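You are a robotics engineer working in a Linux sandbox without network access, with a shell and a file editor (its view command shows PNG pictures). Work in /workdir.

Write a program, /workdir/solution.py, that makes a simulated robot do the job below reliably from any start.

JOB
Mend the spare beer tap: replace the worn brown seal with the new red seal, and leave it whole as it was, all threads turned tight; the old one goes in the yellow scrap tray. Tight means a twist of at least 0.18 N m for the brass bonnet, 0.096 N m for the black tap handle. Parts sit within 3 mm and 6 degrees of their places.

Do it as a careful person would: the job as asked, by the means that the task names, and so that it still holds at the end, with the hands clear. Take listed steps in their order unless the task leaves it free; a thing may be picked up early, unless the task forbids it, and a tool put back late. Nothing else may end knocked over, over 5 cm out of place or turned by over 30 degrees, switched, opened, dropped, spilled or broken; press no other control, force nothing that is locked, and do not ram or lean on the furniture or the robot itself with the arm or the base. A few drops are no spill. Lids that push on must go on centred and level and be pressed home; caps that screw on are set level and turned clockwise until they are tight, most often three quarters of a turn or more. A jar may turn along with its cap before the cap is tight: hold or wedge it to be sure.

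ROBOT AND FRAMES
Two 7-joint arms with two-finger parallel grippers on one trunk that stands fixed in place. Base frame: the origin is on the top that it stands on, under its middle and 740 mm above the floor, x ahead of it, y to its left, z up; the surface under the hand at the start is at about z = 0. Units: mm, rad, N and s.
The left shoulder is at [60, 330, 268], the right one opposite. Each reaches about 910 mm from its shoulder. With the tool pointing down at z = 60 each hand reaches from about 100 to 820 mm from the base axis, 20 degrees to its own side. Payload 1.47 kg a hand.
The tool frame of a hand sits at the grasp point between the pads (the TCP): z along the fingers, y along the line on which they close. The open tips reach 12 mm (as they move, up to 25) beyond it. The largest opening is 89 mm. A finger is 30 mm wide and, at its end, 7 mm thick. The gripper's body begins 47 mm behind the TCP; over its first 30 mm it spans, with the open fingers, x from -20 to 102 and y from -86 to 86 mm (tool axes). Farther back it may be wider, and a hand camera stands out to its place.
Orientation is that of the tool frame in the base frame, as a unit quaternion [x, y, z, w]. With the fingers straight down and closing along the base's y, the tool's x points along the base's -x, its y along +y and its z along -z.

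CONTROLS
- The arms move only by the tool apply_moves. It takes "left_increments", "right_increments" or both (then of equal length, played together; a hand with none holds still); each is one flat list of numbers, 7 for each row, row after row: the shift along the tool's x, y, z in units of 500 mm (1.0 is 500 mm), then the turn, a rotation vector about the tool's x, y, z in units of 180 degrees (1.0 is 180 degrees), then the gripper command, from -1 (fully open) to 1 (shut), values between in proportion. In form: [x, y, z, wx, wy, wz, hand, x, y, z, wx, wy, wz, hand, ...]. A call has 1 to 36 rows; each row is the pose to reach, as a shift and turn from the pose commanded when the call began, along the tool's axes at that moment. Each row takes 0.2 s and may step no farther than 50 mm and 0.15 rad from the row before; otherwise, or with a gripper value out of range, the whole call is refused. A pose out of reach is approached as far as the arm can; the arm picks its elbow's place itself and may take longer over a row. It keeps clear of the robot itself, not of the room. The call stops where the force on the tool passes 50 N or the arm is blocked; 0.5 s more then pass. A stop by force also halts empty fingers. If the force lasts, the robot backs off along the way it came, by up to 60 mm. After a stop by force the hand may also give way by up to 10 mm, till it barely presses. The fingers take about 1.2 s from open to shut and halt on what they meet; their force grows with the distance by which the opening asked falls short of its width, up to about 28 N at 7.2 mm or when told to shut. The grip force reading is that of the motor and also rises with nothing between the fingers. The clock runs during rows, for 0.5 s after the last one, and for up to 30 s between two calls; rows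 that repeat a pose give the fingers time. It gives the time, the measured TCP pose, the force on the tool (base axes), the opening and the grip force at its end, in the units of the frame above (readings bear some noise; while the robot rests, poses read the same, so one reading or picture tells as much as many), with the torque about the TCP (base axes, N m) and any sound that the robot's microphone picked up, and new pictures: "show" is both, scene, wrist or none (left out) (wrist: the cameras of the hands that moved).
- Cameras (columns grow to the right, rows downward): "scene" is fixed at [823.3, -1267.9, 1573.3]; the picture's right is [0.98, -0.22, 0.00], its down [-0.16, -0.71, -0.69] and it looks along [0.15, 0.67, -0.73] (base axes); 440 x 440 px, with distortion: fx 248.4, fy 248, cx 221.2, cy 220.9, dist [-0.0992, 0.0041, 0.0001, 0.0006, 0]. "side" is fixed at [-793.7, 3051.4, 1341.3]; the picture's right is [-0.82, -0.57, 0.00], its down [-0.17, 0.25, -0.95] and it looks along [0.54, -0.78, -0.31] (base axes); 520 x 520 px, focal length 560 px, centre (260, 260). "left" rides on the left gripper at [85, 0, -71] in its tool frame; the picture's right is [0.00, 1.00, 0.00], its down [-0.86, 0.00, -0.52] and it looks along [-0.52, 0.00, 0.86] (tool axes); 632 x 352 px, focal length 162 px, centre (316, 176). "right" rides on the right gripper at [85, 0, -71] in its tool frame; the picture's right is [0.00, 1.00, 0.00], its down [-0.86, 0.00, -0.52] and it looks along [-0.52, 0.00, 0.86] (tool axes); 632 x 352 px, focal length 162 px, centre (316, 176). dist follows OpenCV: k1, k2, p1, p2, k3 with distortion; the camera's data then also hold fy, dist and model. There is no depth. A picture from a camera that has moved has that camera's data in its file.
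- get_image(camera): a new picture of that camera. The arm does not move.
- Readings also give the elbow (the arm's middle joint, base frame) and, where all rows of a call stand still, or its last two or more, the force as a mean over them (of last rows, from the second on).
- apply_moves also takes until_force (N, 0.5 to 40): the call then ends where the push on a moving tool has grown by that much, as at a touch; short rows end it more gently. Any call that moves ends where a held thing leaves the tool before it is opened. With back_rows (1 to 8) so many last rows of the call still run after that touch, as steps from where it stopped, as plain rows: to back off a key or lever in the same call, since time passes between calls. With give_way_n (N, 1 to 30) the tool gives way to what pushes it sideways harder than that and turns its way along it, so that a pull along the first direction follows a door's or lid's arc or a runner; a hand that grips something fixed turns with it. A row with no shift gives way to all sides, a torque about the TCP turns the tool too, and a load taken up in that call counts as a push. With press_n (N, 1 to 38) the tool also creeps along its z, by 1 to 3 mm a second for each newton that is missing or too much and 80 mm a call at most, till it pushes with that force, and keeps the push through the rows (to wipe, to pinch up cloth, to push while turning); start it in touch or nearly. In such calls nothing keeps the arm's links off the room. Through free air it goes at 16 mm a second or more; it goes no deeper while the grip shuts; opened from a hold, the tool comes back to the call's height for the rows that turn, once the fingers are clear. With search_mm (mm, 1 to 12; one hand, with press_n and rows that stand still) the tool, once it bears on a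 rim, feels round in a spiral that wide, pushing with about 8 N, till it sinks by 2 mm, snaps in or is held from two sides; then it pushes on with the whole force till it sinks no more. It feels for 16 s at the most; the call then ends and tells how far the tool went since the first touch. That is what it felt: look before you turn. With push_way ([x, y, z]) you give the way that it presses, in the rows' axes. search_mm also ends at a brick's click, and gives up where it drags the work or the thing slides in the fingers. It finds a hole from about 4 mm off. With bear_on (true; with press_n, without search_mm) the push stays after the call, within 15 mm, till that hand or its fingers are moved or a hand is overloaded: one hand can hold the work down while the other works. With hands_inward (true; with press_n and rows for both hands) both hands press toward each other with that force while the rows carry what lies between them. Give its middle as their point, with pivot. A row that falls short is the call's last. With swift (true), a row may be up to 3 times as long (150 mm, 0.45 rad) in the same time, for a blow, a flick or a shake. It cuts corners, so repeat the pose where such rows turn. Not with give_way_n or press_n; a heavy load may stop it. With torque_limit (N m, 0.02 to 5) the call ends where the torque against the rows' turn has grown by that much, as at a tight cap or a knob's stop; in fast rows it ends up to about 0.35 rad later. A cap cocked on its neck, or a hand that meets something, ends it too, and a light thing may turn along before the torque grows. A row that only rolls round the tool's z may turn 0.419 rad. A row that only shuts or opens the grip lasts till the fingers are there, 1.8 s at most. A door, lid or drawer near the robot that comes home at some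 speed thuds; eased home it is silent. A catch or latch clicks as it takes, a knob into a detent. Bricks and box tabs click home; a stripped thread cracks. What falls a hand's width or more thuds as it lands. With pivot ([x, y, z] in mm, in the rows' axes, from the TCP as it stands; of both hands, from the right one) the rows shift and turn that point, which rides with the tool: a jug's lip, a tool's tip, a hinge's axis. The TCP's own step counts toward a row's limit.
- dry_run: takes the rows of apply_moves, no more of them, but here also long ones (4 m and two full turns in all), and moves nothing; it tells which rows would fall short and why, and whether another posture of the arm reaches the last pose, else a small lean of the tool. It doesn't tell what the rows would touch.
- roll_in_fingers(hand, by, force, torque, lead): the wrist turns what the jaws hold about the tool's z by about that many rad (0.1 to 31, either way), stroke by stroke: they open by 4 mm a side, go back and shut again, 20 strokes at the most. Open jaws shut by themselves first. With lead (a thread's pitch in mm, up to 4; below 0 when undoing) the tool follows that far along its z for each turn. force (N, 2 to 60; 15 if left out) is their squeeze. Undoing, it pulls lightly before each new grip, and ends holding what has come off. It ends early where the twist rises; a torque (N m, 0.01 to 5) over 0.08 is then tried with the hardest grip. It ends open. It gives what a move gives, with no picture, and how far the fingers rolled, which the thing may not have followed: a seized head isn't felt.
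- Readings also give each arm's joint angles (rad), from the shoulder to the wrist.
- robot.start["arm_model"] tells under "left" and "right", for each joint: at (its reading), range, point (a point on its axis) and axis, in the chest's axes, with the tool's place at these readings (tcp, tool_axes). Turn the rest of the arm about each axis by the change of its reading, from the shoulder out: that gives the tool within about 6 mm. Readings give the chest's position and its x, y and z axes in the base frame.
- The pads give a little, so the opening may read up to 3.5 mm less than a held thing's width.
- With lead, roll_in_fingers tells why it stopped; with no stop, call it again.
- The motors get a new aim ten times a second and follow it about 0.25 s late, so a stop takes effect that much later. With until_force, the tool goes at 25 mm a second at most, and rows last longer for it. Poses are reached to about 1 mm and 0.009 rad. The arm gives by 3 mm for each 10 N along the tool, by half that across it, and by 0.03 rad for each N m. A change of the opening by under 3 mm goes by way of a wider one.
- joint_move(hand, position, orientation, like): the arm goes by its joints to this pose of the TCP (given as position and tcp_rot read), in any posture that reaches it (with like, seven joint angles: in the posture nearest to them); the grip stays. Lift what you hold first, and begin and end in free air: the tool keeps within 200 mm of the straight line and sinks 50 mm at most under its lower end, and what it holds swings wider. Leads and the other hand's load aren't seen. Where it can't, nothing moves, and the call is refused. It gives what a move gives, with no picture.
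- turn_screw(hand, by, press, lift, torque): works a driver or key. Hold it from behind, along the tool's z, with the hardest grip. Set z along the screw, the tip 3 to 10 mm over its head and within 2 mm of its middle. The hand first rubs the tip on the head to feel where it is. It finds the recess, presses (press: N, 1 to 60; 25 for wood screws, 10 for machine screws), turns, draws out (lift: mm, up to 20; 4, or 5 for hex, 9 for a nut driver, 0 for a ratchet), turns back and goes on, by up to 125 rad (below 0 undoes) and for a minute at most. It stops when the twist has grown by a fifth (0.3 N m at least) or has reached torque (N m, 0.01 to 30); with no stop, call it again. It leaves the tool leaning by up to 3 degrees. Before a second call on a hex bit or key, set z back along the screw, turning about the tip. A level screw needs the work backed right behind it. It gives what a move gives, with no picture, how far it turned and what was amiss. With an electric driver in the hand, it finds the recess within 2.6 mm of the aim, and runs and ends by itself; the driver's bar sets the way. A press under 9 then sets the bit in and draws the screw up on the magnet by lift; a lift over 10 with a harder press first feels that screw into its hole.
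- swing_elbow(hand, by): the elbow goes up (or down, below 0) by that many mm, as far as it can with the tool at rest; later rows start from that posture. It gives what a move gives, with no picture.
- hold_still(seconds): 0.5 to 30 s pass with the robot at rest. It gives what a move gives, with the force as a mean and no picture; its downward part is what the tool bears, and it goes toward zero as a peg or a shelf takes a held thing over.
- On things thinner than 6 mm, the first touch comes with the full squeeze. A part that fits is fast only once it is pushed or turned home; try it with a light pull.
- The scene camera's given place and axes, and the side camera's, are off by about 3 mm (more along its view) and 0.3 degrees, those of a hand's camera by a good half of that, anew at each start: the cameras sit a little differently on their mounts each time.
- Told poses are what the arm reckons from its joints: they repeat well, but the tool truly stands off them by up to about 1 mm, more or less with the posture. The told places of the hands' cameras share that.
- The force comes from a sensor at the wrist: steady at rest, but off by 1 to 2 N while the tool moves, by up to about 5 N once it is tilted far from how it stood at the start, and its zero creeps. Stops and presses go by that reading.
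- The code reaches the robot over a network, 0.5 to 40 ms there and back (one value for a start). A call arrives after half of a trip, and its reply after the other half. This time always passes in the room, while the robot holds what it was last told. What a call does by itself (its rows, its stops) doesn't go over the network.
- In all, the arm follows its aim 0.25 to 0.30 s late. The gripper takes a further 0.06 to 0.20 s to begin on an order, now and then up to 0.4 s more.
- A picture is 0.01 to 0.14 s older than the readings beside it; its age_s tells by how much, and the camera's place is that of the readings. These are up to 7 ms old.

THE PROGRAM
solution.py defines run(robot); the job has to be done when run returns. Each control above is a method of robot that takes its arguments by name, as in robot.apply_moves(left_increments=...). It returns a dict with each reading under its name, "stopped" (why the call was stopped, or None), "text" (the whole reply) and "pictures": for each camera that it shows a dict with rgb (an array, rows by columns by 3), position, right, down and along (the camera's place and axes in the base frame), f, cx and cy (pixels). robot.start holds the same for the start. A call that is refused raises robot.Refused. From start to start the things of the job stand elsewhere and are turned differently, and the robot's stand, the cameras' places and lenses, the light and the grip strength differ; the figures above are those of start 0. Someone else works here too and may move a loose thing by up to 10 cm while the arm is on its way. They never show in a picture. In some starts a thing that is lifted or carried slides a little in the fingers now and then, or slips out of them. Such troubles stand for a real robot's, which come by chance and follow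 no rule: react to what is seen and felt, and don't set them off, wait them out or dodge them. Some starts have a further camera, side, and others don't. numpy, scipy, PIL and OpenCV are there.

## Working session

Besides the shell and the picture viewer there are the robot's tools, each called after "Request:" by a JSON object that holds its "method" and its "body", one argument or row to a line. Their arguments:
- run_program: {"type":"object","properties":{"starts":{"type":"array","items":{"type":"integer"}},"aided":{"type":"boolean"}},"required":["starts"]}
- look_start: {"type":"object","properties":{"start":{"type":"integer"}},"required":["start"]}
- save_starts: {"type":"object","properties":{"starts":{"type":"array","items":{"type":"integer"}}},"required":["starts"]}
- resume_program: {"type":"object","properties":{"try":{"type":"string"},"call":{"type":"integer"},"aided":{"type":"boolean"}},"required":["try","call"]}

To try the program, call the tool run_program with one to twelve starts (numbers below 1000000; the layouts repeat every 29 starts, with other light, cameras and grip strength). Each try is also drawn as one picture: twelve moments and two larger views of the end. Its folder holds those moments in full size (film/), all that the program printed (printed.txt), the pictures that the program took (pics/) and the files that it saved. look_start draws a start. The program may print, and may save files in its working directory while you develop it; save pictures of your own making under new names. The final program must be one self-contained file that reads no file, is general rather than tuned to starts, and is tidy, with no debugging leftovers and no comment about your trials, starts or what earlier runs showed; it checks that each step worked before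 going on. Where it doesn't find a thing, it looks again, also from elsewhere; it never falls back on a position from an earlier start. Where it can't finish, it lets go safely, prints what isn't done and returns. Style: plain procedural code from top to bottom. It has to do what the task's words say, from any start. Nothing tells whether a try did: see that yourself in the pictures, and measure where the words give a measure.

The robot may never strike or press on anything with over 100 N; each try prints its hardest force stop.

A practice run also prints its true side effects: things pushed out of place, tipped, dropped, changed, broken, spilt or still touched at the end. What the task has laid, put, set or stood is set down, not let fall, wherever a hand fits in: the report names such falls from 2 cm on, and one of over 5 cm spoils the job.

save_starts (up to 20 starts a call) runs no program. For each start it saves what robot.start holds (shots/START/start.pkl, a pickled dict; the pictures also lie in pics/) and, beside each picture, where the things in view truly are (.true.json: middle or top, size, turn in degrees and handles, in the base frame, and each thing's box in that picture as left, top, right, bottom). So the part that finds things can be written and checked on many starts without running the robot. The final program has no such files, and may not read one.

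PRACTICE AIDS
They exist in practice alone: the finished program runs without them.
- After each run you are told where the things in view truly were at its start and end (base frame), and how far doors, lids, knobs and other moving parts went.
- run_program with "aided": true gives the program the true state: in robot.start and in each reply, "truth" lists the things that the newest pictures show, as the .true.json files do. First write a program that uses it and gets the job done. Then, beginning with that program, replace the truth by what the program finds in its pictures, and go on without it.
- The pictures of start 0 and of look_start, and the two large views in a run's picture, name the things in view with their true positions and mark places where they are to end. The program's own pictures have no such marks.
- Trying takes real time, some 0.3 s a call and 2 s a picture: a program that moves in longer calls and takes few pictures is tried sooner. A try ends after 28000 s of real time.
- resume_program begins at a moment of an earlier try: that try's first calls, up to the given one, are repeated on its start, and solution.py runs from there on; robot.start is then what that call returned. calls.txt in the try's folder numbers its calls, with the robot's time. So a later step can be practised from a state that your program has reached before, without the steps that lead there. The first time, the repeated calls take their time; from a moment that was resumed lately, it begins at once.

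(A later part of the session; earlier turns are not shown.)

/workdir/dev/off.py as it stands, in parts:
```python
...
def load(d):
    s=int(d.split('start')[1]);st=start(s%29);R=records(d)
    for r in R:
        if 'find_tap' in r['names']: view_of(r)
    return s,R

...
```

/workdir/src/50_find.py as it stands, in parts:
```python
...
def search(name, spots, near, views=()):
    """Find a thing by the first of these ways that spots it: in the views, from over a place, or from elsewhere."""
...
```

Request:
{"method": "run_program", "body": {
  "starts": [2,4,6,8,10,15,19,23],
  "aided": true
}}

```text
start 2: the program crashed; ended at 2060 s after 1161 calls; force stops 0; side effects: none; picture: runs/049_start2/film.png
truly, at the start (base frame, mm): new red seal middle [394.0, 39.0, 4.0], turned 112.0 degrees; brass bonnet middle [280.0, -60.0, 114.0], turned -90.0 degrees; black tap handle middle [280.0, -60.0, 186.0], turned -90.0 degrees; scrap tray top [223.0, 78.0, 4.0], turned -56.0 degrees; beer tap leaflet middle [530.0, -272.0, 133.0], turned -90.0 degrees
truly, at the end (base frame, mm): white lever washer middle [81.0, -81.0, 14.0], turned -160.0 degrees; brass bonnet middle [375.0, 138.0, 14.0], turned 45.0 degrees; black tap handle middle [320.0, -201.0, 48.0], turned -171.0 degrees; worn brown seal middle [280.0, -61.0, 112.0], turned -90.0 degrees; scrap tray top [46.0, -38.0, 4.0], turned -70.0 degrees; yellow scrap tray middle [46.0, -38.0, 13.0], turned -70.0 degrees; clear globe middle [180.0, -660.0, 46.0], turned -90.0 degrees; peg board middle [210.0, -235.0, 10.0], turned -90.0 degrees; red vendor lid middle [180.0, -835.0, 16.0], turned -90.0 degrees; peanut vendor leaflet middle [409.0, -750.0, 133.0], turned -90.0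 degrees; brass salt holder middle [180.0, 245.0, 18.0], turned -90.0 degrees; silver top ring middle [-10.0, -660.0, 6.0], turned -90.0 degrees; black gasket middle [-10.0, -835.0, 4.0], turned -90.0 degrees
DUMP bonnet [-11.  15.]
RECOVERED bonnet
DUMP washer [-45. -24.]
Traceback (most recent call last):
  File "solution.py", line 1669, in run
    _run(spy)
    ~~~~^^^^^
  File "solution.py", line 1608, in run
    persist(carry,part,_dump);persist(carry,part,stand_on_table);print('RECOVERED',part)
                              ~~~~~~~^^^^^^^^^^^^^^^^^^^^^^^^^^^
  File "solution.py", line 1531, in persist
    return step(*arguments)
  File "solution.py", line 1502, in carry
    pick_up(part)
    ~~~~~~~^^^^^^
  File "solution.py", line 1233, in pick_up
    job.tray = spot_tray(look_round(job.hand, job.tray.middle)) or job.tray
                         ~~~~~~~~~~^^^^^^^^^^^^^^^^^^^^^^^^^^^
  File "solution.py", line 905, in look_round
    return [look(hand) for turn in (-2.3, -0.8, 0.8, 2.3)
            ~~~~^^^^^^
  File "solution.py", line 491, in look
    return make_view(hand, job.robot.get_image(camera=hand)["pictures"][hand])
                           ~~~~~~~~~~~~~~~~~~~^^^^^^^^^^^^^
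  File "solution.py", line 1636, in w
    if _D['n']>1150: raise SystemError('call cap')
                     ^^^^^^^^^^^^^^^^^^^^^^^^^^^^^
SystemError: call cap

start 4: the program ran to its end; ended at 583 s after 320 calls; force stops 0; side effects: none; picture: runs/049_start4/film.png
truly, at the start (base frame, mm): new red seal middle [278.0, 55.0, 4.0], turned -3.0 degrees; brass bonnet middle [280.0, -10.0, 114.0], turned -90.0 degrees; black tap handle middle [280.0, -10.0, 186.0], turned -90.0 degrees; scrap tray top [166.0, 11.0, 4.0], turned -169.0 degrees; beer tap leaflet middle [507.0, -175.0, 133.0], turned -84.0 degrees
truly, at the end (base frame, mm): new red seal middle [278.0, 55.0, 4.0], turned -3.0 degrees; brass bonnet middle [339.0, 155.0, 14.0], turned -120.0 degrees; black tap handle middle [301.0, -150.0, 48.0], turned -138.0 degrees; scrap tray top [167.0, 11.0, 4.0], turned -169.0 degrees; blue salt shaker middle [180.0, 705.0, 32.0], turned -90.0 degrees; clear globe middle [180.0, -610.0, 46.0], turned -90.0 degrees; red vendor lid middle [180.0, -785.0, 16.0], turned -90.0 degrees; peanut vendor leaflet middle [409.0, -700.0, 133.0], turned -90.0 degrees; boiled egg middle [338.0, 796.0, 35.0], turned -90.0 degrees; pulp egg flat middle [270.0, 830.0, 9.0], turned -90.0 degrees; black gasket middle [-10.0, -785.0, 4.0], turned -90.0 degrees; silver top ring middle [-10.0, -610.0, 6.0], turned -90.0 degrees
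DUMP bonnet [33. -9.]
RECOVERED bonnet
DUMP washer [-45. -16.]
RECOVERED washer

start 6: the program ran to its end; ended at 754 s after 426 calls; force stops 0; side effects: none; picture: runs/049_start6/film.png
truly, at the start (base frame, mm): new red seal middle [358.0, 237.0, 4.0], turned -6.0 degrees; brass bonnet middle [330.0, 90.0, 114.0], turned -90.0 degrees; black tap handle middle [330.0, 90.0, 186.0], turned -90.0 degrees; scrap tray top [207.0, 93.0, 4.0], turned -92.0 degrees
truly, at the end (base frame, mm): new red seal middle [358.0, 237.0, 4.0], turned -6.0 degrees; white lever washer middle [329.0, 388.0, 8.0], turned -53.0 degrees; brass bonnet middle [409.0, 329.0, 14.0], turned -15.0 degrees; black tap handle middle [530.0, 250.0, 48.0], turned -146.0 degrees; scrap tray top [318.0, 337.0, 4.0], turned 105.0 degrees; blue salt shaker middle [230.0, 805.0, 32.0], turned -90.0 degrees; red vendor lid middle [230.0, -685.0, 16.0], turned -90.0 degrees; black gasket middle [40.0, -685.0, 4.0], turned -90.0 degrees; clear globe middle [230.0, -510.0, 46.0], turned -90.0 degrees; egg stand foot middle [350.0, 670.0, 65.0], turned -90.0 degrees; short brass stem middle [230.0, 535.0, 17.0], turned -90.0 degrees
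DUMP bonnet [ -9. -22.]
RECOVERED bonnet
DUMP washer [-45.  30.]
RECOVERED washer

start 8: the program crashed; ended at 2103 s after 1171 calls; force stops 0; side effects: none; picture: runs/049_start8/film.png
truly, at the start (base frame, mm): new red seal middle [180.0, 133.0, 4.0], turned -93.0 degrees; brass bonnet middle [280.0, 90.0, 114.0], turned -90.0 degrees; black tap handle middle [280.0, 90.0, 186.0], turned -90.0 degrees; scrap tray top [376.0, 277.0, 4.0], turned 138.0 degrees; beer tap leaflet middle [546.0, -81.0, 133.0], turned -89.0 degrees; peg board middle [210.0, -85.0, 10.0], turned -90.0 degrees; egg carrier middle [330.0, 460.0, 9.0], turned -90.0 degrees; egg stand leaflet middle [569.0, 670.0, 133.0], turned -90.0 degrees; long black stem middle [180.0, 470.0, 23.0], turned -90.0 degrees
truly, at the end (base frame, mm): new red seal middle [180.0, 133.0, 4.0], turned -93.0 degrees; white lever washer middle [332.0, 295.0, 8.0], turned -24.0 degrees; brass bonnet middle [311.0, -187.0, 14.0], turned 167.0 degrees; black tap handle middle [300.0, -51.0, 48.0], turned 175.0 degrees; worn brown seal middle [280.0, 90.0, 112.0], turned -90.0 degrees; scrap tray top [376.0, 280.0, 4.0], turned 138.0 degrees; egg carrier middle [330.0, 460.0, 9.0], turned -90.0 degrees; long black stem middle [180.0, 470.0, 23.0], turned -90.0 degrees; short brass stem middle [180.0, 535.0, 17.0], turned -90.0 degrees; brass salt holder middle [180.0, 395.0, 18.0], turned -90.0 degrees; yellow scrap tray middle [376.0, 280.0, 13.0], turned 138.0 degrees; egg stand foot middle [300.0, 670.0, 65.0], turned -90.0 degrees; egg stand leaflet middle [569.0, 670.0, 133.0], turned -90.0 degrees; red vendor lid middle [180.0, -685.0, 16.0], turned -90.0 degrees; peanut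 vendor leaflet middle [409.0, -600.0, 133.0], turned -90.0 degrees; clear globe middle [180.0, -510.0, 46.0], turned -90.0 degrees
DUMP bonnet [-24.   5.]
RECOVERED bonnet
DUMP washer [ 45. -30.]
Traceback (most recent call last):
  File "solution.py", line 1669, in run
    _run(spy)
    ~~~~^^^^^
  File "solution.py", line 1608, in run
    persist(carry,part,_dump);persist(carry,part,stand_on_table);print('RECOVERED',part)
                              ~~~~~~~^^^^^^^^^^^^^^^^^^^^^^^^^^^
  File "solution.py", line 1531, in persist
    return step(*arguments)
  File "solution.py", line 1502, in carry
    pick_up(part)
    ~~~~~~~^^^^^^
  File "solution.py", line 1234, in pick_up
    find_part(part)
    ~~~~~~~~~^^^^^^
  File "solution.py", line 1072, in find_part
    job.places[part] = search(part, spots, job.places[part].foot, views)
                       ~~~~~~^^^^^^^^^^^^^^^^^^^^^^^^^^^^^^^^^^^^^^^^^^^
  File "solution.py", line 1060, in search
    found = spot(look_round(hand, place))
                 ~~~~~~~~~~^^^^^^^^^^^^^
  File "solution.py", line 906, in look_round
    if travel(hand, at_height(place, 310), pointing(easy_yaw(hand, place) + turn))]
       ~~~~~~^^^^^^^^^^^^^^^^^^^^^^^^^^^^^^^^^^^^^^^^^^^^^^^^^^^^^^^^^^^^^^^^^^^^^
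  File "solution.py", line 376, in travel
    return swing_to(hand, over_table(place), rotation)
  File "solution.py", line 346, in swing_to
    if joint_move(hand, position, rotation, joints):
       ~~~~~~~~~~^^^^^^^^^^^^^^^^^^^^^^^^^^^^^^^^^^
  File "solution.py", line 317, in joint_move
    job.reading = job.robot.joint_move(hand=hand, position=position.tolist(),
                  ~~~~~~~~~~~~~~~~~~~~^^^^^^^^^^^^^^^^^^^^^^^^^^^^^^^^^^^^^^^
  File "solution.py", line 1636, in w
    if _D['n']>1150: raise SystemError('call cap')
                     ^^^^^^^^^^^^^^^^^^^^^^^^^^^^^
SystemError: call cap

start 10: the program ran to its end; ended at 1851 s after 1051 calls; force stops 0; side effects: none; picture: runs/049_start10/film.png
truly, at the start (base frame, mm): new red seal middle [320.0, -10.0, 4.0], turned 10.0 degrees; brass bonnet middle [330.0, 40.0, 114.0], turned -90.0 degrees; black tap handle middle [330.0, 40.0, 186.0], turned -90.0 degrees; scrap tray top [307.0, 124.0, 4.0], turned -141.0 degrees; beer tap leaflet middle [543.0, -197.0, 133.0], turned -101.0 degrees; peg board middle [260.0, -135.0, 10.0], turned -90.0 degrees
truly, at the end (base frame, mm): brass bonnet middle [174.0, 16.0, 14.0], turned -156.0 degrees; black tap handle middle [490.0, 121.0, 48.0], turned -180.0 degrees; scrap tray top [309.0, 116.0, 4.0], turned -143.0 degrees; blue salt shaker middle [230.0, 755.0, 32.0], turned -90.0 degrees; red vendor lid middle [230.0, -735.0, 16.0], turned -90.0 degrees; clear globe middle [230.0, -560.0, 46.0], turned -90.0 degrees; black gasket middle [40.0, -735.0, 4.0], turned -90.0 degrees; boiled egg middle [388.0, 846.0, 35.0], turned -90.0 degrees; peanut vendor leaflet middle [459.0, -650.0, 133.0], turned -90.0 degrees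; pulp egg flat middle [320.0, 880.0, 9.0], turned -90.0 degrees
DUMP bonnet [-11.  -6.]
RECOVERED bonnet
DUMP washer [-38.  30.]
FAILED the washer is not to be seen where it was

start 15: the program ran to its end; ended at 1946 s after 1179 calls; force stops 0; side effects: none; picture: runs/049_start15/film.png
truly, at the start (base frame, mm): new red seal middle [132.0, 33.0, 4.0], turned 143.0 degrees; brass bonnet middle [280.0, -110.0, 114.0], turned -90.0 degrees; black tap handle middle [280.0, -110.0, 186.0], turned -90.0 degrees; scrap tray top [255.0, -48.0, 4.0], turned -110.0 degrees; beer tap leaflet middle [534.0, -354.0, 133.0], turned -84.0 degrees
truly, at the end (base frame, mm): new red seal middle [132.0, 33.0, 4.0], turned 143.0 degrees; white lever washer middle [280.0, -110.0, 120.0], turned -90.0 degrees; brass bonnet middle [245.0, -1.0, 18.0], turned 172.0 degrees; black tap handle middle [441.0, 10.0, 48.0], turned -154.0 degrees; scrap tray top [260.0, -43.0, 4.0], turned -106.0 degrees; clear globe middle [180.0, -710.0, 46.0], turned -90.0 degrees; peanut vendor leaflet middle [409.0, -800.0, 133.0], turned -90.0 degrees; pulp egg flat middle [270.0, 730.0, 9.0], turned -90.0 degrees; red vendor lid middle [180.0, -885.0, 16.0], turned -90.0 degrees; silver top ring middle [-10.0, -710.0, 6.0], turned -90.0 degrees
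DUMP bonnet [ 9. 15.]
FAILED the bonnet is not to be seen where it was

start 19: the program ran to its end; ended at 697 s after 383 calls; force stops 0; side effects: none; picture: runs/049_start19/film.png
truly, at the start (base frame, mm): new red seal middle [343.0, 162.0, 4.0], turned -13.0 degrees; brass bonnet middle [280.0, -10.0, 114.0], turned -90.0 degrees; black tap handle middle [280.0, -10.0, 186.0], turned -90.0 degrees; scrap tray top [159.0, 86.0, 4.0], turned -43.0 degrees; beer tap leaflet middle [535.0, -191.0, 133.0], turned -98.0 degrees; brass salt holder middle [180.0, 295.0, 18.0], turned -90.0 degrees; egg carrier middle [330.0, 360.0, 9.0], turned -90.0 degrees
truly, at the end (base frame, mm): new red seal middle [343.0, 162.0, 4.0], turned -13.0 degrees; white lever washer middle [301.0, 110.0, 4.0], turned -171.0 degrees; brass bonnet middle [437.0, 131.0, 14.0], turned 20.0 degrees; black tap handle middle [301.0, -149.0, 48.0], turned 162.0 degrees; worn brown seal middle [280.0, -10.0, 112.0], turned -90.0 degrees; scrap tray top [146.0, 88.0, 4.0], turned -23.0 degrees; clear globe middle [180.0, -610.0, 46.0], turned -90.0 degrees; red vendor lid middle [180.0, -785.0, 16.0], turned -90.0 degrees; peanut vendor leaflet middle [409.0, -700.0, 133.0], turned -90.0 degrees; pulp egg flat middle [270.0, 830.0, 9.0], turned -90.0 degrees; black gasket middle [-10.0, -785.0, 4.0], turned -90.0 degrees; silver top ring middle [-10.0, -610.0, 6.0], turned -90.0 degrees
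DUMP bonnet [-15.  21.]
RECOVERED bonnet
DUMP washer [ 1. 30.]
RECOVERED washer

start 23: the program ran to its end; ended at 1537 s after 879 calls; force stops 0; side effects: none; picture: runs/049_start23/film.png
truly, at the start (base frame, mm): new red seal middle [318.0, 114.0, 4.0], turned 108.0 degrees; brass bonnet middle [330.0, 40.0, 114.0], turned -90.0 degrees; black tap handle middle [330.0, 40.0, 186.0], turned -90.0 degrees; scrap tray top [472.0, 205.0, 4.0], turned -89.0 degrees; brass salt holder middle [230.0, 345.0, 18.0], turned -90.0 degrees; yellow scrap tray middle [472.0, 205.0, 13.0], turned -89.0 degrees; long black stem middle [230.0, 420.0, 23.0], turned -90.0 degrees
truly, at the end (base frame, mm): brass bonnet middle [343.0, -214.0, 14.0], turned 13.0 degrees; black tap handle middle [350.0, -101.0, 48.0], turned 175.0 degrees; scrap tray top [478.0, 220.0, 4.0], turned -90.0 degrees; blue salt shaker middle [230.0, 755.0, 32.0], turned -90.0 degrees; red vendor lid middle [230.0, -735.0, 16.0], turned -90.0 degrees; clear globe middle [230.0, -560.0, 46.0], turned -90.0 degrees; black gasket middle [40.0, -735.0, 4.0], turned -90.0 degrees; boiled egg middle [388.0, 846.0, 35.0], turned -90.0 degrees; peanut vendor leaflet middle [459.0, -650.0, 133.0], turned -90.0 degrees; pulp egg flat middle [320.0, 880.0, 9.0], turned -90.0 degrees
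DUMP bonnet [30. -5.]
RECOVERED bonnet
DUMP washer [45. 30.]
FAILED the washer is not to be seen where it was
```

```bash
cd /workdir; python3 dev/t59.py '049_start[2468]' ; python3 dev/t59.py '049_start10'; python3 dev/t59.py '049_start19';python3 dev/t59.py '049_start23'; grep -n '#####\|SPOT' runs/049_start15/trace.txt | cut -c1-220 | head -60; cat dev/trace.py
```

```text
start2 r20:e1t90E:unseen Rr20:e0t90E:lie r0:e0t90E:met Rr-20:e1t90E:lie r34:e2t90E:met Rr-43:e0t90E:unseen Rl-34:e1t90E:met Rl0:e1t90E:met
start4 r0:e1:way r0:e2:OK
start6 l0:e1:unseen Wl47:e0:met l0:e2:OK
start8 l34:e2:met Wl-20:e1:unseen Wl-34:e133:lie l0:e154:lie l-20:e154:met Wl-43:e2:unseen l-34:e1:unseen Wl-34:e1:unseen
start10 l-20:e1:met Wl-43:e1:unseen l0:e1:way Wl34:e0:wall r34:e0:missed l0:e603:unseen l-20:e634:unseen l0:e617:unseen
start19 l-20:e1:OK
start23 l0:e1:way Wl-43:e1:unseen l20:e1:met Wl-43:e1:unseen l-43:e1:the left hand could not reach. l-20:e1:met l20:e514:unseen :e681:nohand
11:   SPOT new seal (array([134.14,  32.83,   4.  ]), array([0., 0., 1.])) true ([132.0, 33.0, 4.0], 0)
69:   SPOT handle (array([437.54,   9.33,  48.  ]), array([0., 0., 1.])) true ([441.0, 10.0, 48.0], 0)
145:##### DUMP bonnet [ 9. 15.]
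157:   SPOT bonnet None true ([247.0, 2.0, 18.0], 180)
166:   SPOT bonnet (array([246.11,   2.23,  18.  ]), array([ 0.,  0., -1.])) true ([247.0, 2.0, 18.0], 180)
174:   SPOT bonnet None true ([247.0, 2.0, 18.0], 180)
177:   SPOT bonnet None true ([247.0, 2.0, 18.0], 180)
180:##### Trying again: the fingers met something beside the bonnet.
191:   SPOT bonnet None true ([247.0, 1.0, 18.0], 180)
200:   SPOT bonnet (array([246.24,   1.01,  18.  ]), array([ 0.,  0., -1.])) true ([247.0, 1.0, 18.0], 180)
208:   SPOT bonnet (array([246.35,   0.91,  18.  ]), array([ 0.,  0., -1.])) true ([247.0, 1.0, 18.0], 180)
211:   SPOT bonnet (array([246.03,   0.71,  18.  ]), array([ 0.,  0., -1.])) true ([247.0, 1.0, 18.0], 180)
216:##### Trying again: the fingers missed the bonnet.
228:   SPOT bonnet None true ([245.0, -1.0, 18.0], 180)
237:   SPOT bonnet (array([244.5 ,  -0.38,  18.  ]), array([ 0.,  0., -1.])) true ([245.0, -1.0, 18.0], 180)
245:   SPOT bonnet (array([243.99,  -1.29,  18.  ]), array([ 0.,  0., -1.])) true ([245.0, -1.0, 18.0], 180)
248:   SPOT bonnet (array([244.09,  -1.48,  18.  ]), array([ 0.,  0., -1.])) true ([245.0, -1.0, 18.0], 180)
251:##### Trying again: the fingers met something beside the bonnet.
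262:   SPOT bonnet None true ([245.0, -1.0, 18.0], 180)
271:   SPOT bonnet (array([242.86,  -3.25,  18.  ]), array([ 0.,  0., -1.])) true ([245.0, -1.0, 18.0], 180)
282:   SPOT bonnet (array([244.16,  -0.91,  18.  ]), array([ 0.,  0., -1.])) true ([245.0, -1.0, 18.0], 180)
285:   SPOT bonnet (array([244.25,  -0.98,  18.  ]), array([ 0.,  0., -1.])) true ([245.0, -1.0, 18.0], 180)
288:##### Trying again: the fingers met something beside the bonnet.
302:   SPOT bonnet None true ([245.0, -1.0, 18.0], 180)
311:   SPOT bonnet (array([243.42,  -3.15,  18.  ]), array([ 0.,  0., -1.])) true ([245.0, -1.0, 18.0], 180)
319:   SPOT bonnet (array([243.38,  -1.63,  18.  ]), array([ 0.,  0., -1.])) true ([245.0, -1.0, 18.0], 180)
322:   SPOT bonnet (array([243.89,  -1.86,  18.  ]), array([ 0.,  0., -1.])) true ([245.0, -1.0, 18.0], 180)
325:##### Trying again: the fingers met something beside the bonnet.
336:   SPOT bonnet None true ([245.0, -1.0, 18.0], 180)
345:   SPOT bonnet None true ([245.0, -1.0, 18.0], 180)
354:   SPOT bonnet None true ([245.0, -1.0, 18.0], 180)
363:   SPOT bonnet None true ([245.0, -1.0, 18.0], 180)
374:   SPOT bonnet None true ([245.0, -1.0, 18.0], 180)
390:   SPOT bonnet None true ([245.0, -1.0, 18.0], 180)
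399:   SPOT bonnet None true ([245.0, -1.0, 18.0], 180)
411:   SPOT bonnet None true ([245.0, -1.0, 18.0], 180)
422:   SPOT bonnet None true ([245.0, -1.0, 18.0], 180)
432:   SPOT bonnet None true ([245.0, -1.0, 18.0], 180)
442:   SPOT bonnet None true ([245.0, -1.0, 18.0], 180)
452:   SPOT bonnet None true ([245.0, -1.0, 18.0], 180)
453:   SPOT bonnet None true ([245.0, -1.0, 18.0], 180)
462:   SPOT bonnet (array([175.52, 200.45,  14.  ]), array([ 0.,  0., -1.])) true ([245.0, -1.0, 18.0], 180)
471:   SPOT bonnet None true ([245.0, -1.0, 18.0], 180)
472:##### Trying again: the bonnet is not to be seen where it was.
484:   SPOT bonnet None true ([245.0, -1.0, 18.0], 180)
493:   SPOT bonnet (array([176.2, 188.9,  14. ]), array([ 0.,  0., -1.])) true ([245.0, -1.0, 18.0], 180)
501:   SPOT bonnet None true ([245.0, -1.0, 18.0], 180)
502:##### Trying again: the bonnet is not to be seen where it was.
514:   SPOT bonnet None true ([245.0, -1.0, 18.0], 180)
523:   SPOT bonnet (array([174.27, 190.28,  14.  ]), array([ 0.,  0., -1.])) true ([245.0, -1.0, 18.0], 180)
531:   SPOT bonnet None true ([245.0, -1.0, 18.0], 180)
532:##### Trying again: the bonnet is not to be seen where it was.
544:   SPOT bonnet None true ([245.0, -1.0, 18.0], 180)
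553:   SPOT bonnet (array([174.03, 192.33,  14.  ]), array([ 0.,  0., -1.])) true ([245.0, -1.0, 18.0], 180)
561:   SPOT bonnet None true ([245.0, -1.0, 18.0], 180)
562:##### Trying again: the bonnet is not to be seen where it was.
573:   SPOT bonnet None true ([245.0, -1.0, 18.0], 180)
582:   SPOT bonnet (array([176.47, 188.96,  14.  ]), array([ 0.,  0., -1.])) true ([245.0, -1.0, 18.0], 180)
594:   SPOT bonnet None true ([245.0, -1.0, 18.0], 180)
595:##### Trying again: the bonnet is not to be seen where it was.


# ======== development wrapper ========
import sys as _sys, pickle as _pk, time as _time
_NAMES={'new red seal':'new seal','worn brown seal':'worn seal','white lever washer':'washer','brass bonnet':'bonnet','black tap handle':'handle','scrap tray':'tray'}
_D={'n':0,'truth':{},'pics':[]}
def _where():
    f=_sys._getframe(2);names=[];part=None
    while f and f.f_code.co_name!='run':
        names.append(f.f_code.co_name)
        if part is None and isinstance(f.f_locals.get('part'),str):part=f.f_locals['part']
        f=f.f_back
    if part is None and job.load: part=job.load.part
    return [n for n in names[::-1] if n not in('move','carry','persist','check_outcome','rise','move_to_height','<listcomp>','<lambda>','<genexpr>')],part
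class _Spy:
    def __init__(s,r): s._r=r;s.start=r.start;s.Refused=r.Refused;s.log=open('trace.txt','w')
    def __getattr__(s,name):
        fn=getattr(s._r,name)
        def w(**k):
            names,part=_where();tag=f"{part}:{'/'.join(names[-3:])}"
            try: r=fn(**k)
            except s.Refused as e:
                print('  REFUSED',name,tag,str(e)[:200],file=s.log,flush=True);raise
            _D['n']+=1
            if _D['n']>1150: raise SystemError('call cap')
            h=k.get('hand') or k.get('camera') or ('left' if 'left_increments' in k else 'right' if 'right_increments' in k else _D.get('h','right'));_D['h']=h
            if name=='get_image':
                T={_NAMES[t['name']]:t for t in r.get('truth') or [] if t['name'] in _NAMES};_D['truth'].update(T)
                p=dict(r['pictures'][h]);p['rgb']=cv2.imencode('.png',p['rgb'])[1]
                _pk.dump(dict(n=_D['n'],names=names,part=part,hand=h,pic=p,truth=T,reading={a:b for a,b in job.reading.items() if a not in('pictures','truth','arm_model')},held=job.load and job.load.part,axis=getattr(job,'axis',None),places={k:v.foot for k,v in job.places.items()},ups={k:v.upward for k,v in job.places.items()},tray=getattr(job,'tray',None) and vars(job.tray),shift=job.camera_shifts.get(h)),s.__dict__.setdefault('pf',None) or s.__dict__.__setitem__('pf',open('views.pkl','wb')) or s.pf);s.pf.flush()
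                t=T.get(part or 'new seal');extra=''
                if t:
                    P,R=measured(h);extra=f"true {t['centre']} yaw {t['yaw']} tilt {t['tilt']} in tool {np.round(R.inv().apply(np.array(t['centre'])-P),1)}"
                print(_D['n'],'PIC',h[0],tag,extra,file=s.log,flush=True)
            elif name=='dry_run': print(_D['n'],'DRY',tag,r['text'][:150].replace('\n',' | '),file=s.log,flush=True)
            else:
                e=(Rotation.from_quat(r[h+'_tcp_rot'])*Rotation.from_quat([0,1,0,0]).inv()).as_euler('xyz',degrees=True)
                ex=[x for x in r['text'].split('\n') if not x.startswith(('time','left_','right_','chest','head pan','left joints','right joints','stop'))]
                st=(r['stopped'] or '');st='TOUCH' if 'as much as was asked' in st else 'TORQUE' if 'torque grew' in st else st
                print(_D['n'],r['time'],h[0],tag,r[h+'_position'],f"e {e[1]:.1f} {e[2]:.1f}",'F',r[h+'_wrist_force'],'Mz',r[h+'_moment'][2],'op',r[h+'_opening'],r[h+'_finger_force'],st,ex or '',file=s.log,flush=True)
            return r
        return w
_run=run
def run(robot):
    np.set_printoptions(suppress=True,precision=2)
    spy=_Spy(robot);_D['spy']=spy
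    import builtins
    def _p(*a,**k):
        if 'file' in k or not globals().get('_QUIET') or not str(a[0]).startswith('Trying'): builtins.print(*a,**k)
        if 'file' not in k: builtins.print('#####',*a,file=spy.log,flush=True)
    globals()['print']=_p
    t=_time.process_time()
    _sp=spot_part
    def _spot(views,part,wary=True):
        P=_sp(views,part,wary);t=_D['truth'].get(part)
        print('   SPOT',part,None if P is None else (P.foot+P.upward*PARTS[part]['height']/2,P.upward),'true',t and (t['centre'],t['tilt']),file=spy.log,flush=True);return P
    globals()['spot_part']=_spot
    _run(spy)
    print('shifts',job.camera_shifts,'axis',getattr(job,'axis',0),file=spy.log)
    print('cpu',round(_time.process_time()-t),file=spy.log,flush=True)
```

```bash
cd /workdir; sed -n '166,180p;203,216p;241,251p;276,288p' runs/049_start15/trace.txt | cut -c1-230
```

```text
   SPOT bonnet (array([246.11,   2.23,  18.  ]), array([ 0.,  0., -1.])) true ([247.0, 2.0, 18.0], 180)
161 297.2 l bonnet:reach_for/come_near/set_jaws [247.8, -35.0, 309.3] e 0.0 -111.0 F [-0.4, -0.3, 0.0] Mz 0.0 op 46.1 0.0  
162 298.7 l bonnet:travel/swing_to/joint_move [262.4, 62.3, 289.7] e -34.4 -105.1 F [-0.2, -0.2, 0.8] Mz 0.01 op 46.1 0.0  
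163 DRY bonnet:come_near/approach/in_reach every row is in reach
164 301.0 l bonnet:reach_for/come_near/approach [262.3, 62.3, 150.5] e -34.3 -105.0 F [-0.1, 0.1, 1.0] Mz 0.01 op 46.1 0.1  
165 303.4 l bonnet:reach_for/come_near/approach [262.6, 62.6, 109.1] e -34.3 -104.9 F [-0.2, -0.1, 1.1] Mz 0.02 op 46.1 0.0  
166 305.3 l bonnet:reach_for/come_near/approach [258.1, 46.7, 84.5] e -34.3 -105.0 F [0.0, -0.2, 0.9] Mz -0.01 op 46.1 0.1  
167 PIC l bonnet:pick_up/reach_for/look true [247.0, 2.0, 18.0] yaw 169.0 tilt 180 in tool [-0.5  0.8 80.9]
   SPOT bonnet None true ([247.0, 2.0, 18.0], 180)
168 307.1 l bonnet:pick_up/reach_for [255.6, 37.9, 72.1] e -34.3 -105.0 F [0.0, 0.0, 0.7] Mz -0.01 op 46.1 0.0  
169 PIC l bonnet:pick_up/reach_for/look true [247.0, 2.0, 18.0] yaw 169.0 tilt 180 in tool [ 0.   0.9 65.5]
   SPOT bonnet None true ([247.0, 2.0, 18.0], 180)
170 308.4 l bonnet:pick_up/reach_for [255.9, 38.0, 72.2] e -34.3 -105.0 F [-0.1, 0.3, 1.1] Mz 0.02 op 46.1 0.0  
171 311.8 l bonnet:pick_up/reach_for [252.2, 23.7, 51.3] e -34.3 -105.0 F [-0.3, 0.0, 0.7] Mz 0.02 op 46.1 0.1 TOUCH 
##### Trying again: the fingers met something beside the bonnet.
192 DRY bonnet:come_near/approach/in_reach every row is in reach
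193 349.1 l bonnet:reach_for/come_near/approach [246.5, 0.0, 150.3] e 0.1 -105.0 F [-0.3, 0.2, 0.4] Mz 0.0 op 46.1 0.0  
194 350.8 l bonnet:reach_for/come_near/approach [246.5, 0.7, 121.0] e 0.1 -105.0 F [-0.1, 0.1, 0.3] Mz 0.0 op 46.1 0.1  
195 352.7 l bonnet:reach_for/come_near/approach [246.2, 0.6, 90.5] e 0.1 -105.0 F [0.0, 0.0, 0.2] Mz 0.0 op 46.1 0.0  
196 PIC l bonnet:pick_up/reach_for/look true [247.0, 1.0, 18.0] yaw 169.0 tilt 180 in tool [ 0.5  0.6 72.5]
   SPOT bonnet (array([246.35,   0.91,  18.  ]), array([ 0.,  0., -1.])) true ([247.0, 1.0, 18.0], 180)
197 355.5 l bonnet:pick_up/reach_for [246.5, 0.6, 76.0] e 0.1 -105.0 F [-0.2, -0.2, 0.2] Mz 0.01 op 46.1 0.1  
198 PIC l bonnet:pick_up/reach_for/look true [247.0, 1.0, 18.0] yaw 169.0 tilt 180 in tool [ 0.4  0.3 58. ]
   SPOT bonnet (array([246.03,   0.71,  18.  ]), array([ 0.,  0., -1.])) true ([247.0, 1.0, 18.0], 180)
199 357.9 l bonnet:pick_up/reach_for [246.5, 0.6, 76.0] e 0.1 -105.0 F [-0.1, -0.2, 0.5] Mz 0.0 op 46.1 0.1  
200 363.2 l bonnet:pick_up/reach_for [246.0, -0.0, 31.0] e 0.1 -105.0 F [0.0, 0.0, 0.2] Mz 0.0 op 46.1 0.1  
201 368.7 l bonnet:pick_up/shut_on/set_jaws [244.0, -0.2, 31.3] e -0.0 -105.7 F [-4.0, -0.1, 1.6] Mz -0.27 op 36.5 28.3  
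202 369.9 l bonnet:pick_up/shut_on [244.0, -0.2, 31.3] e -0.0 -105.6 F [-4.2, 0.0, 1.7] Mz -0.26 op 35.8 27.9  
##### Trying again: the fingers missed the bonnet.
225 412.6 l bonnet:reach_for/come_near/approach [275.7, 53.6, 149.7] e 34.3 59.9 F [-0.2, -0.1, 0.7] Mz 0.0 op 46.1 0.1  
226 414.9 l bonnet:reach_for/come_near/approach [275.4, 53.4, 109.3] e 34.1 60.1 F [-0.6, 0.1, 1.2] Mz 0.05 op 46.1 0.0  
227 417.0 l bonnet:reach_for/come_near/approach [267.2, 38.7, 84.1] e 34.1 60.0 F [-0.1, 0.1, 1.1] Mz 0.01 op 46.1 0.1  
228 PIC l bonnet:pick_up/reach_for/look true [245.0, -1.0, 18.0] yaw 172.0 tilt 180 in tool [ 0.6 -0.7 80.2]
   SPOT bonnet (array([243.99,  -1.29,  18.  ]), array([ 0.,  0., -1.])) true ([245.0, -1.0, 18.0], 180)
229 419.7 l bonnet:pick_up/reach_for [262.7, 30.3, 72.3] e 34.1 60.0 F [-0.4, 0.1, 1.0] Mz 0.03 op 46.1 0.1  
230 PIC l bonnet:pick_up/reach_for/look true [245.0, -1.0, 18.0] yaw 172.0 tilt 180 in tool [-0.6 -0.4 65.1]
   SPOT bonnet (array([244.09,  -1.48,  18.  ]), array([ 0.,  0., -1.])) true ([245.0, -1.0, 18.0], 180)
231 422.0 l bonnet:pick_up/reach_for [262.8, 30.4, 72.4] e 34.1 60.0 F [-0.3, 0.1, 1.0] Mz 0.02 op 46.1 0.0  
232 425.4 l bonnet:pick_up/reach_for [255.9, 17.7, 51.7] e 34.1 60.0 F [-0.3, 0.2, 1.3] Mz 0.02 op 46.4 0.1 TOUCH 
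##### Trying again: the fingers met something beside the bonnet.
255 466.9 r bonnet:travel/swing_to/joint_move [163.4, 43.0, 290.2] e 55.5 150.0 F [-0.4, -0.4, -0.1] Mz 0.04 op 46.1 0.0  
256 DRY bonnet:come_near/approach/in_reach every row is in reach
257 468.5 r bonnet:reach_for/come_near/approach [163.5, 43.1, 149.8] e 55.5 150.0 F [-0.3, -0.1, -0.2] Mz 0.0 op 46.1 0.1  
258 471.8 r bonnet:reach_for/come_near/approach [163.4, 42.8, 83.1] e 55.4 150.0 F [-0.4, -0.6, -0.1] Mz 0.06 op 46.1 0.0  
259 473.7 r bonnet:reach_for/come_near/approach [184.9, 29.9, 66.0] e 55.4 150.0 F [-0.5, -0.6, -0.2] Mz 0.06 op 46.1 0.0  
260 PIC r bonnet:pick_up/reach_for/look true [245.0, -1.0, 18.0] yaw 172.0 tilt 180 in tool [-1.2 -3.2 82.8]
   SPOT bonnet (array([244.16,  -0.91,  18.  ]), array([ 0.,  0., -1.])) true ([245.0, -1.0, 18.0], 180)
261 476.6 r bonnet:pick_up/reach_for [197.4, 26.6, 57.3] e 55.4 150.0 F [-0.5, -0.3, -0.2] Mz 0.02 op 46.1 0.0  
262 PIC r bonnet:pick_up/reach_for/look true [245.0, -1.0, 18.0] yaw 172.0 tilt 180 in tool [-1.1  0.1 67.6]
   SPOT bonnet (array([244.25,  -0.98,  18.  ]), array([ 0.,  0., -1.])) true ([245.0, -1.0, 18.0], 180)
263 479.1 r bonnet:pick_up/reach_for [197.3, 26.7, 57.4] e 55.4 150.0 F [-0.4, -0.4, -0.3] Mz 0.02 op 46.1 0.0  
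264 483.0 r bonnet:pick_up/reach_for [218.0, 14.2, 41.3] e 55.4 150.1 F [-0.7, -0.2, 0.4] Mz -0.02 op 46.1 0.1 TOUCH 
##### Trying again: the fingers met something beside the bonnet.
```

```bash
cd /workdir; grep -n '#####' runs/049_start6/trace.txt | cut -c1-200; awk '/DUMP washer/{f=1} f' runs/049_start6/trace.txt | grep -v 'look_round' | tail -45 | cut -c1-230
```

```text
143:##### DUMP bonnet [ -9. -22.]
182:##### Trying again: the fingers met something beside the bonnet.
260:##### Trying again: the bonnet does not stand upright yet.
296:##### RECOVERED bonnet
313:##### DUMP washer [-45.  30.]
345:##### Trying again: the washer is not to be seen where it was.
377:##### Trying again: the fingers met something beside the washer.
458:##### RECOVERED washer
386 692.9 l washer:stand_on_table/set_down/approach [349.6, -30.1, 141.7] e -0.1 14.8 F [-0.4, 0.2, 0.2] Mz -0.01 op 23.5 27.7 TOUCH 
387 695.3 l washer:travel/swing_to/withdraw [350.7, -30.7, 289.8] e 0.0 14.8 F [-0.1, 0.5, -0.3] Mz 0.0 op 23.5 27.8  
388 696.3 l washer:travel/swing_to/joint_move [350.6, -30.7, 290.3] e 0.1 -0.2 F [0.1, 0.5, -0.2] Mz 0.0 op 23.5 27.7  
389 DRY washer:set_down/approach/in_reach every row is in reach
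390 697.8 l washer:stand_on_table/set_down/approach [350.1, -30.5, 149.0] e 0.1 -0.1 F [-0.4, 0.3, -0.4] Mz 0.01 op 23.5 28.5  
391 699.2 l washer:stand_on_table/set_down/approach [350.2, -31.4, 139.0] e -0.3 -0.3 F [-0.1, -1.6, 1.7] Mz -0.06 op 23.5 27.6 TOUCH 
392 701.0 l washer:travel/swing_to/withdraw [350.5, -30.0, 289.2] e -0.1 -0.2 F [0.3, 0.5, -0.6] Mz 0.01 op 23.5 28.1  
393 703.2 l washer:travel/swing_to/joint_move [350.2, -30.6, 290.2] e 0.1 75.0 F [0.0, 0.3, -0.1] Mz 0.01 op 23.5 28.2  
394 DRY washer:set_down/approach/in_reach every row is in reach
395 704.7 l washer:stand_on_table/set_down/approach [349.6, -30.6, 149.3] e 0.2 74.9 F [0.3, 0.6, -0.5] Mz 0.01 op 23.5 28.2  
396 706.1 l washer:stand_on_table/set_down/approach [350.9, -30.4, 130.6] e -0.0 74.9 F [0.0, 0.4, -0.3] Mz 0.01 op 23.5 28.1  
397 708.8 l washer:stand_on_table/set_down/approach [350.4, -30.4, 85.5] e 0.0 74.9 F [-0.1, 0.3, -0.3] Mz 0.0 op 23.5 28.4  
398 PIC l washer:stand_on_table/set_down/look true [349.0, -28.0, 64.0] yaw -173.0 tilt 1 in tool [-2.   2.  21.5]
399 711.3 l washer:stand_on_table/set_down [350.7, -31.0, 47.8] e 0.2 74.7 F [-0.1, 0.4, 1.9] Mz 0.01 op 23.5 28.1 TOUCH 
400 713.1 l washer:travel/swing_to/withdraw [350.9, -30.5, 130.3] e 0.2 74.8 F [-0.1, 0.5, -0.3] Mz 0.0 op 23.5 28.1  
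401 714.8 l washer:travel/swing_to/withdraw [352.0, -30.6, 289.8] e 0.0 74.8 F [0.1, 0.5, -0.7] Mz 0.0 op 23.5 27.9  
402 717.4 l washer:travel/swing_to/joint_move [430.6, 210.3, 289.1] e 0.2 14.9 F [-0.3, 0.3, -0.1] Mz 0.01 op 23.5 27.8  
403 DRY washer:set_down/approach/in_reach every row is in reach
404 718.9 l washer:stand_on_table/set_down/approach [430.8, 209.1, 150.1] e 0.1 14.9 F [-0.2, 0.6, -0.5] Mz 0.01 op 23.5 28.1  
405 720.2 l washer:stand_on_table/set_down/approach [429.9, 209.5, 130.2] e 0.1 14.9 F [-0.3, 0.4, -0.4] Mz 0.01 op 23.5 27.7  
406 723.0 l washer:stand_on_table/set_down/approach [430.5, 209.5, 85.5] e 0.1 14.9 F [0.1, 0.4, -0.6] Mz 0.01 op 23.5 27.6  
407 PIC l washer:stand_on_table/set_down/look true [432.0, 211.0, 64.0] yaw 127.0 tilt 1 in tool [-1.9  1.1 21.5]
408 725.3 l washer:stand_on_table/set_down [430.5, 209.1, 54.1] e -0.2 15.1 F [0.3, -0.7, 2.1] Mz -0.05 op 23.5 27.6 TOUCH 
409 726.9 l washer:travel/swing_to/withdraw [430.0, 209.8, 129.7] e 0.0 15.1 F [-0.2, 0.5, -0.9] Mz 0.01 op 23.5 27.0  
410 728.6 l washer:travel/swing_to/withdraw [430.2, 209.7, 289.6] e 0.0 15.1 F [-0.1, 0.3, -0.7] Mz 0.01 op 23.5 28.0  
411 732.3 l washer:travel/swing_to/joint_move [330.3, 389.4, 289.6] e 0.1 -165.2 F [-0.1, 0.4, -0.6] Mz 0.0 op 23.5 27.9  
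412 DRY washer:set_down/approach/in_reach every row is in reach
413 733.8 l washer:stand_on_table/set_down/approach [330.2, 389.1, 150.0] e 0.2 -165.3 F [0.0, 0.6, -0.2] Mz 0.01 op 23.5 28.1  
414 735.1 l washer:stand_on_table/set_down/approach [330.3, 389.5, 130.7] e 0.0 -164.9 F [-0.1, 0.2, -0.4] Mz 0.01 op 23.5 27.9  
415 737.9 l washer:stand_on_table/set_down/approach [330.4, 389.6, 85.6] e 0.0 -164.9 F [-0.2, 0.1, -0.5] Mz 0.01 op 23.5 28.1  
416 PIC l washer:stand_on_table/set_down/look true [329.0, 388.0, 64.0] yaw -53.0 tilt 1 in tool [-1.8  1.2 21.6]
417 740.5 l washer:stand_on_table/set_down [330.7, 389.8, 40.4] e 0.0 -164.9 F [0.1, 0.5, -0.6] Mz 0.01 op 23.5 28.4  
418 742.9 l washer:stand_on_table/set_down/lower_load [330.4, 390.1, 30.9] e 0.1 -164.9 F [-0.3, 0.4, 1.0] Mz 0.01 op 23.5 27.9 TOUCH 
419 743.6 l washer:stand_on_table/set_down/lower_load [330.3, 389.5, 31.9] e 0.0 -164.9 F [-0.3, 0.7, -0.2] Mz 0.01 op 23.5 27.5  
420 744.9 l washer:stand_on_table/set_down/lower_load [330.9, 390.1, 30.7] e 0.1 -164.9 F [-0.4, 0.2, 0.8] Mz 0.01 op 23.5 28.0 TOUCH 
421 746.0 l washer:set_down/release/set_jaws [330.0, 389.6, 30.9] e 0.1 -164.9 F [0.1, 0.3, 0.2] Mz 0.01 op 36.7 0.0  
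422 747.8 l washer:stand_on_table/set_down [330.0, 389.6, 86.4] e 0.1 -164.9 F [-0.1, 0.1, 0.0] Mz 0.01 op 36.7 0.0  
423 PIC l washer:stand_on_table/check_standing/look true [329.0, 388.0, 8.0] yaw -53.0 tilt 0 in tool [-1.5  1.1 78.4]
   SPOT washer (array([327.19, 386.93,   4.  ]), array([0., 0., 1.])) true ([329.0, 388.0, 8.0], 0)
##### RECOVERED washer
424 749.9 l None:free_hands/withdraw [330.2, 389.6, 131.2] e 0.1 -164.9 F [0.2, 0.4, 0.0] Mz 0.01 op 36.7 0.1  
425 751.6 l None:free_hands/withdraw [329.8, 389.6, 290.5] e 0.2 -165.1 F [-0.1, 0.4, 0.5] Mz 0.01 op 36.7 0.1  
426 754.4 l None:stand_aside/swing_to/joint_move [160.5, 749.8, 400.0] e 0.3 -103.6 F [0.0, 0.2, 0.3] Mz 0.01 op 36.7 0.0  
shifts {'right': array([ 1.3 , -0.78, -3.38]), 'left': array([ 2.  , -0.32, -3.11])} axis [330.2   89.72]
cpu 34
```

```bash
cd /workdir; python3 - <<'E'
import re,glob,collections,numpy as np
S=collections.defaultdict(list)
for f in glob.glob('runs/0[34]*/trace.txt'):
    L=open(f).read().split('\n')
    for i,l in enumerate(L[:-1]):
        m=re.search(r' [lr] ([a-z ]+):\S*pick_up/shut_on\S* .* op (\S+) (\S+)',l)
        if m and 'shut_on' not in L[i+1]:
            S[m[1]].append((float(m[2]),f.split('/')[1], 'missed' in L[i+1]))
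for k,v in S.items():
    o=np.array([x[0] for x in v]);print(k,len(o),np.percentile(o,[0,2,10,50,90,95,98,100]).round(1))
    print('   top',sorted(v)[-12:])
E
```

```text
bonnet 69 [32.3 32.3 32.3 32.8 33.6 33.7 34.7 35.8]
   top [(33.6, '031_start134', False), (33.6, '031_start136', False), (33.6, '031_start137', False), (33.6, '031_start140', False), (33.6, '048_start4', False), (33.6, '049_start10', False), (33.7, '041_start141', False), (33.7, '041_start148', False), (33.7, '041_start150', False), (33.7, '048_start12', False), (35.3, '049_start19', True), (35.8, '049_start15', True)]
new seal 33 [20.8 20.8 20.9 22.1 22.4 22.4 22.4 22.4]
   top [(22.3, '031_start137', False), (22.3, '041_start145', False), (22.3, '041_start162', False), (22.4, '031_start128', False), (22.4, '031_start128', False), (22.4, '031_start133', False), (22.4, '031_start134', False), (22.4, '031_start138', False), (22.4, '031_start139', False), (22.4, '033_start128', False), (22.4, '033_start128', False), (22.4, '041_start141', False)]
washer 36 [10.9 17.8 21.  22.3 22.5 22.8 23.9 24.8]
   top [(22.4, '031_start138', False), (22.4, '031_start138', False), (22.4, '031_start139', False), (22.4, '041_start141', False), (22.4, '041_start144', False), (22.4, '041_start149', False), (22.4, '041_start150', False), (22.5, '031_start135', False), (22.5, '048_start19', False), (22.5, '049_start19', False), (23.5, '049_start6', False), (24.8, '049_start10', True)]
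handle 23 [26.2 26.2 26.4 26.8 26.9 26.9 26.9 26.9]
   top [(26.8, '031_start134', False), (26.8, '031_start138', False), (26.8, '031_start140', False), (26.8, '041_start144', False), (26.8, '041_start145', False), (26.8, '041_start148', False), (26.9, '031_start120', False), (26.9, '031_start133', False), (26.9, '031_start135', False), (26.9, '041_start142', False), (26.9, '041_start149', False), (26.9, '041_start162', False)]
worn seal 26 [20.8 20.8 20.8 22.1 22.4 22.4 22.4 22.4]
   top [(22.1, '031_start141', False), (22.4, '031_start141', False), (22.4, '031_start141', False), (22.4, '031_start141', False), (22.4, '031_start141', False), (22.4, '031_start141', False), (22.4, '031_start141', False), (22.4, '031_start141', False), (22.4, '031_start141', False), (22.4, '031_start141', False), (22.4, '031_start141', False), (22.4, '031_start141', False)]
```

```bash
cd /workdir; python3 - <<'E'
import re,glob,collections,numpy as np
S=collections.defaultdict(list)
for f in glob.glob('runs/0[234]*/trace.txt'):
    L=open(f).read().split('\n')
    for i,l in enumerate(L[:-1]):
        m=re.search(r' [lr] ([a-z ]+):\S*(grip_anew|regain_from_stem)/shut_on\S* .* op (\S+) (\S+)',l)
        if m and 'shut_on' not in L[i+1]:
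            S[m[1],m[2]].append((float(m[3]),f.split('/')[1]))
for k,v in S.items():
    o=np.array([x[0] for x in v]);print(k,len(o),np.percentile(o,[0,2,10,50,90,95,98,100]).round(1), sorted(v)[-3:])
E
grep -n '#####' runs/049_start2/trace.txt | cut -c1-120 | head -30; grep -n 'shut_on' runs/049_start2/trace.txt | tail -5 | cut -c1-200
```

```text
('handle', 'grip_anew') 1079 [ 0.   0.  26.4 26.8 26.9 26.9 26.9 27. ] [(27.0, '026_start95'), (27.0, '026_start95'), (27.0, '026_start95')]
('bonnet', 'grip_anew') 668 [32.3 32.3 32.4 33.2 33.7 33.7 33.7 33.7] [(33.7, '049_start2'), (33.7, '049_start6'), (33.7, '049_start6')]
('bonnet', 'regain_from_stem') 12 [ 9.9  9.9 10.  21.8 33.7 33.7 33.7 33.7] [(33.6, '041_start149'), (33.7, '023_start87'), (33.7, '041_start148')]
('washer', 'grip_anew') 93 [20.8 22.2 22.3 22.4 22.5 22.5 22.6 22.6] [(22.6, '025_start117'), (22.6, '026_start117'), (22.6, '026_start87')]
('worn seal', 'grip_anew') 76 [21.2 22.2 22.3 22.4 22.5 22.6 22.6 22.8] [(22.6, '026_start117'), (22.6, '026_start87'), (22.8, '024_start102')]
('washer', 'regain_from_stem') 3 [ 7.6  7.7  8.1 10.  10.  10.  10.  10. ] [(7.6, '025_start115'), (10.0, '025_start115'), (10.0, '025_start115')]
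('new seal', 'regain_from_stem') 3 [7.7 7.8 8.1 9.9 9.9 9.9 9.9 9.9] [(7.7, '031_start138'), (9.9, '031_start138'), (9.9, '031_start138')]
145:##### DUMP bonnet [-11.  15.]
179:##### Trying again: the bonnet does not lie as it was last seen.
194:##### Trying again: the bonnet does not lie as it was last seen.
230:##### Trying again: the bonnet does not stand upright yet.
264:##### Trying again: the bonnet does not stand upright yet.
298:##### RECOVERED bonnet
316:##### DUMP washer [-45. -24.]
348:##### Trying again: the washer is not to be seen where it was.
399:##### Trying again: the washer does not lie as it was last seen.
415:##### Trying again: the fingers met something beside the washer.
466:##### Trying again: the washer does not lie as it was last seen.
482:##### Trying again: the fingers met something beside the washer.
533:##### Trying again: the washer is not to be seen where it was.
586:##### Trying again: the fingers met something beside the washer.
636:##### Trying again: the fingers met something beside the washer.
695:##### Trying again: the washer does not lie as it was last seen.
706:##### Trying again: the washer is not to be seen where it was.
749:##### Trying again: the fingers met something beside the washer.
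778:##### Trying again: the washer is not to be seen where it was.
880:##### Trying again: the fingers met something beside the washer.
943:##### Trying again: the fingers met something beside the washer.
1004:##### Trying again: the fingers met something beside the washer.
1040:##### Trying again: the fingers missed the washer.
1122:##### Trying again: the fingers met something beside the washer.
1188:##### Trying again: the fingers met something beside the washer.
1268:##### Trying again: the fingers met something beside the washer.
214:202 373.0 l bonnet:pick_up/shut_on/set_jaws [240.2, 92.7, 34.5] e 20.1 -150.0 F [0.3, -0.3, -0.4] Mz 0.03 op 32.3 27.7  
246:230 421.3 l bonnet:pick_up/shut_on/set_jaws [395.8, 132.2, 30.9] e -34.3 150.1 F [-0.5, 1.2, 1.8] Mz 0.01 op 32.3 28.2  
280:260 472.0 l bonnet:pick_up/shut_on/set_jaws [379.1, 140.3, 29.9] e -20.1 120.0 F [-0.3, 0.6, 0.8] Mz 0.01 op 32.3 27.7  
307:285 517.3 l washer:grip_anew/shut_on/set_jaws [280.3, -60.0, 142.3] e -0.0 -179.1 F [0.3, -0.1, -0.2] Mz 0.0 op 22.4 28.2  
1039:931 1666.1 l washer:pick_up/shut_on/set_jaws [46.0, -92.1, 33.7] e 47.1 15.1 F [-1.3, 0.2, 1.0] Mz 0.05 op 10.9 28.5  
```

```bash
cd /workdir; cat > dev/t60.py <<'E'
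import sys,pickle,glob,numpy as np
for d in sorted(glob.glob('/workdir/runs/'+sys.argv[1])):
    f=open(d+'/views.pkl','rb');last=None;print(d)
    while True:
        try:v=pickle.load(f)
        except EOFError:break
        t=v['truth'].get('tray')
        if t:
            c=np.array(t.get('centre') or t.get('top'))
            if last is None or np.linalg.norm(c-last)>6: print('  ',v['n'],c,t['yaw'],v['names'][-3:]);last=c
E
python3 dev/t60.py '049_start2'
```

```text
/workdir/runs/049_start2
   4 [223.  78.   4.] -56.0 ['find_tap', 'look_round', 'look']
   147 [229.  84.   4.] -54.0 ['pick_up', 'look_round', 'look']
   367 [198.  55.   4.] -57.0 ['pick_up', 'reach_for', 'look']
   426 [167.  27.   4.] -61.0 ['pick_up', 'reach_for', 'look']
   485 [133.   5.   4.] -66.0 ['pick_up', 'reach_for', 'look']
   528 [ 95. -15.   4.] -69.0 ['pick_up', 'reach_for', 'look']
   572 [ 56. -33.   4.] -74.0 ['pick_up', 'reach_for', 'look']
   630 [ 15. -49.   4.] -76.0 ['pick_up', 'reach_for', 'look']
   841 [ 51. -35.   4.] -75.0 ['pick_up', 'reach_for', 'look']
   896 [ 10. -50.   4.] -77.0 ['pick_up', 'reach_for', 'look']
   1003 [ 50. -35.   4.] -74.0 ['pick_up', 'reach_for', 'look']
   1063 [  6. -47.   4.] -74.0 ['pick_up', 'reach_for', 'look']
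   1137 [ 46. -38.   4.] -70.0 ['pick_up', 'reach_for', 'look']
```

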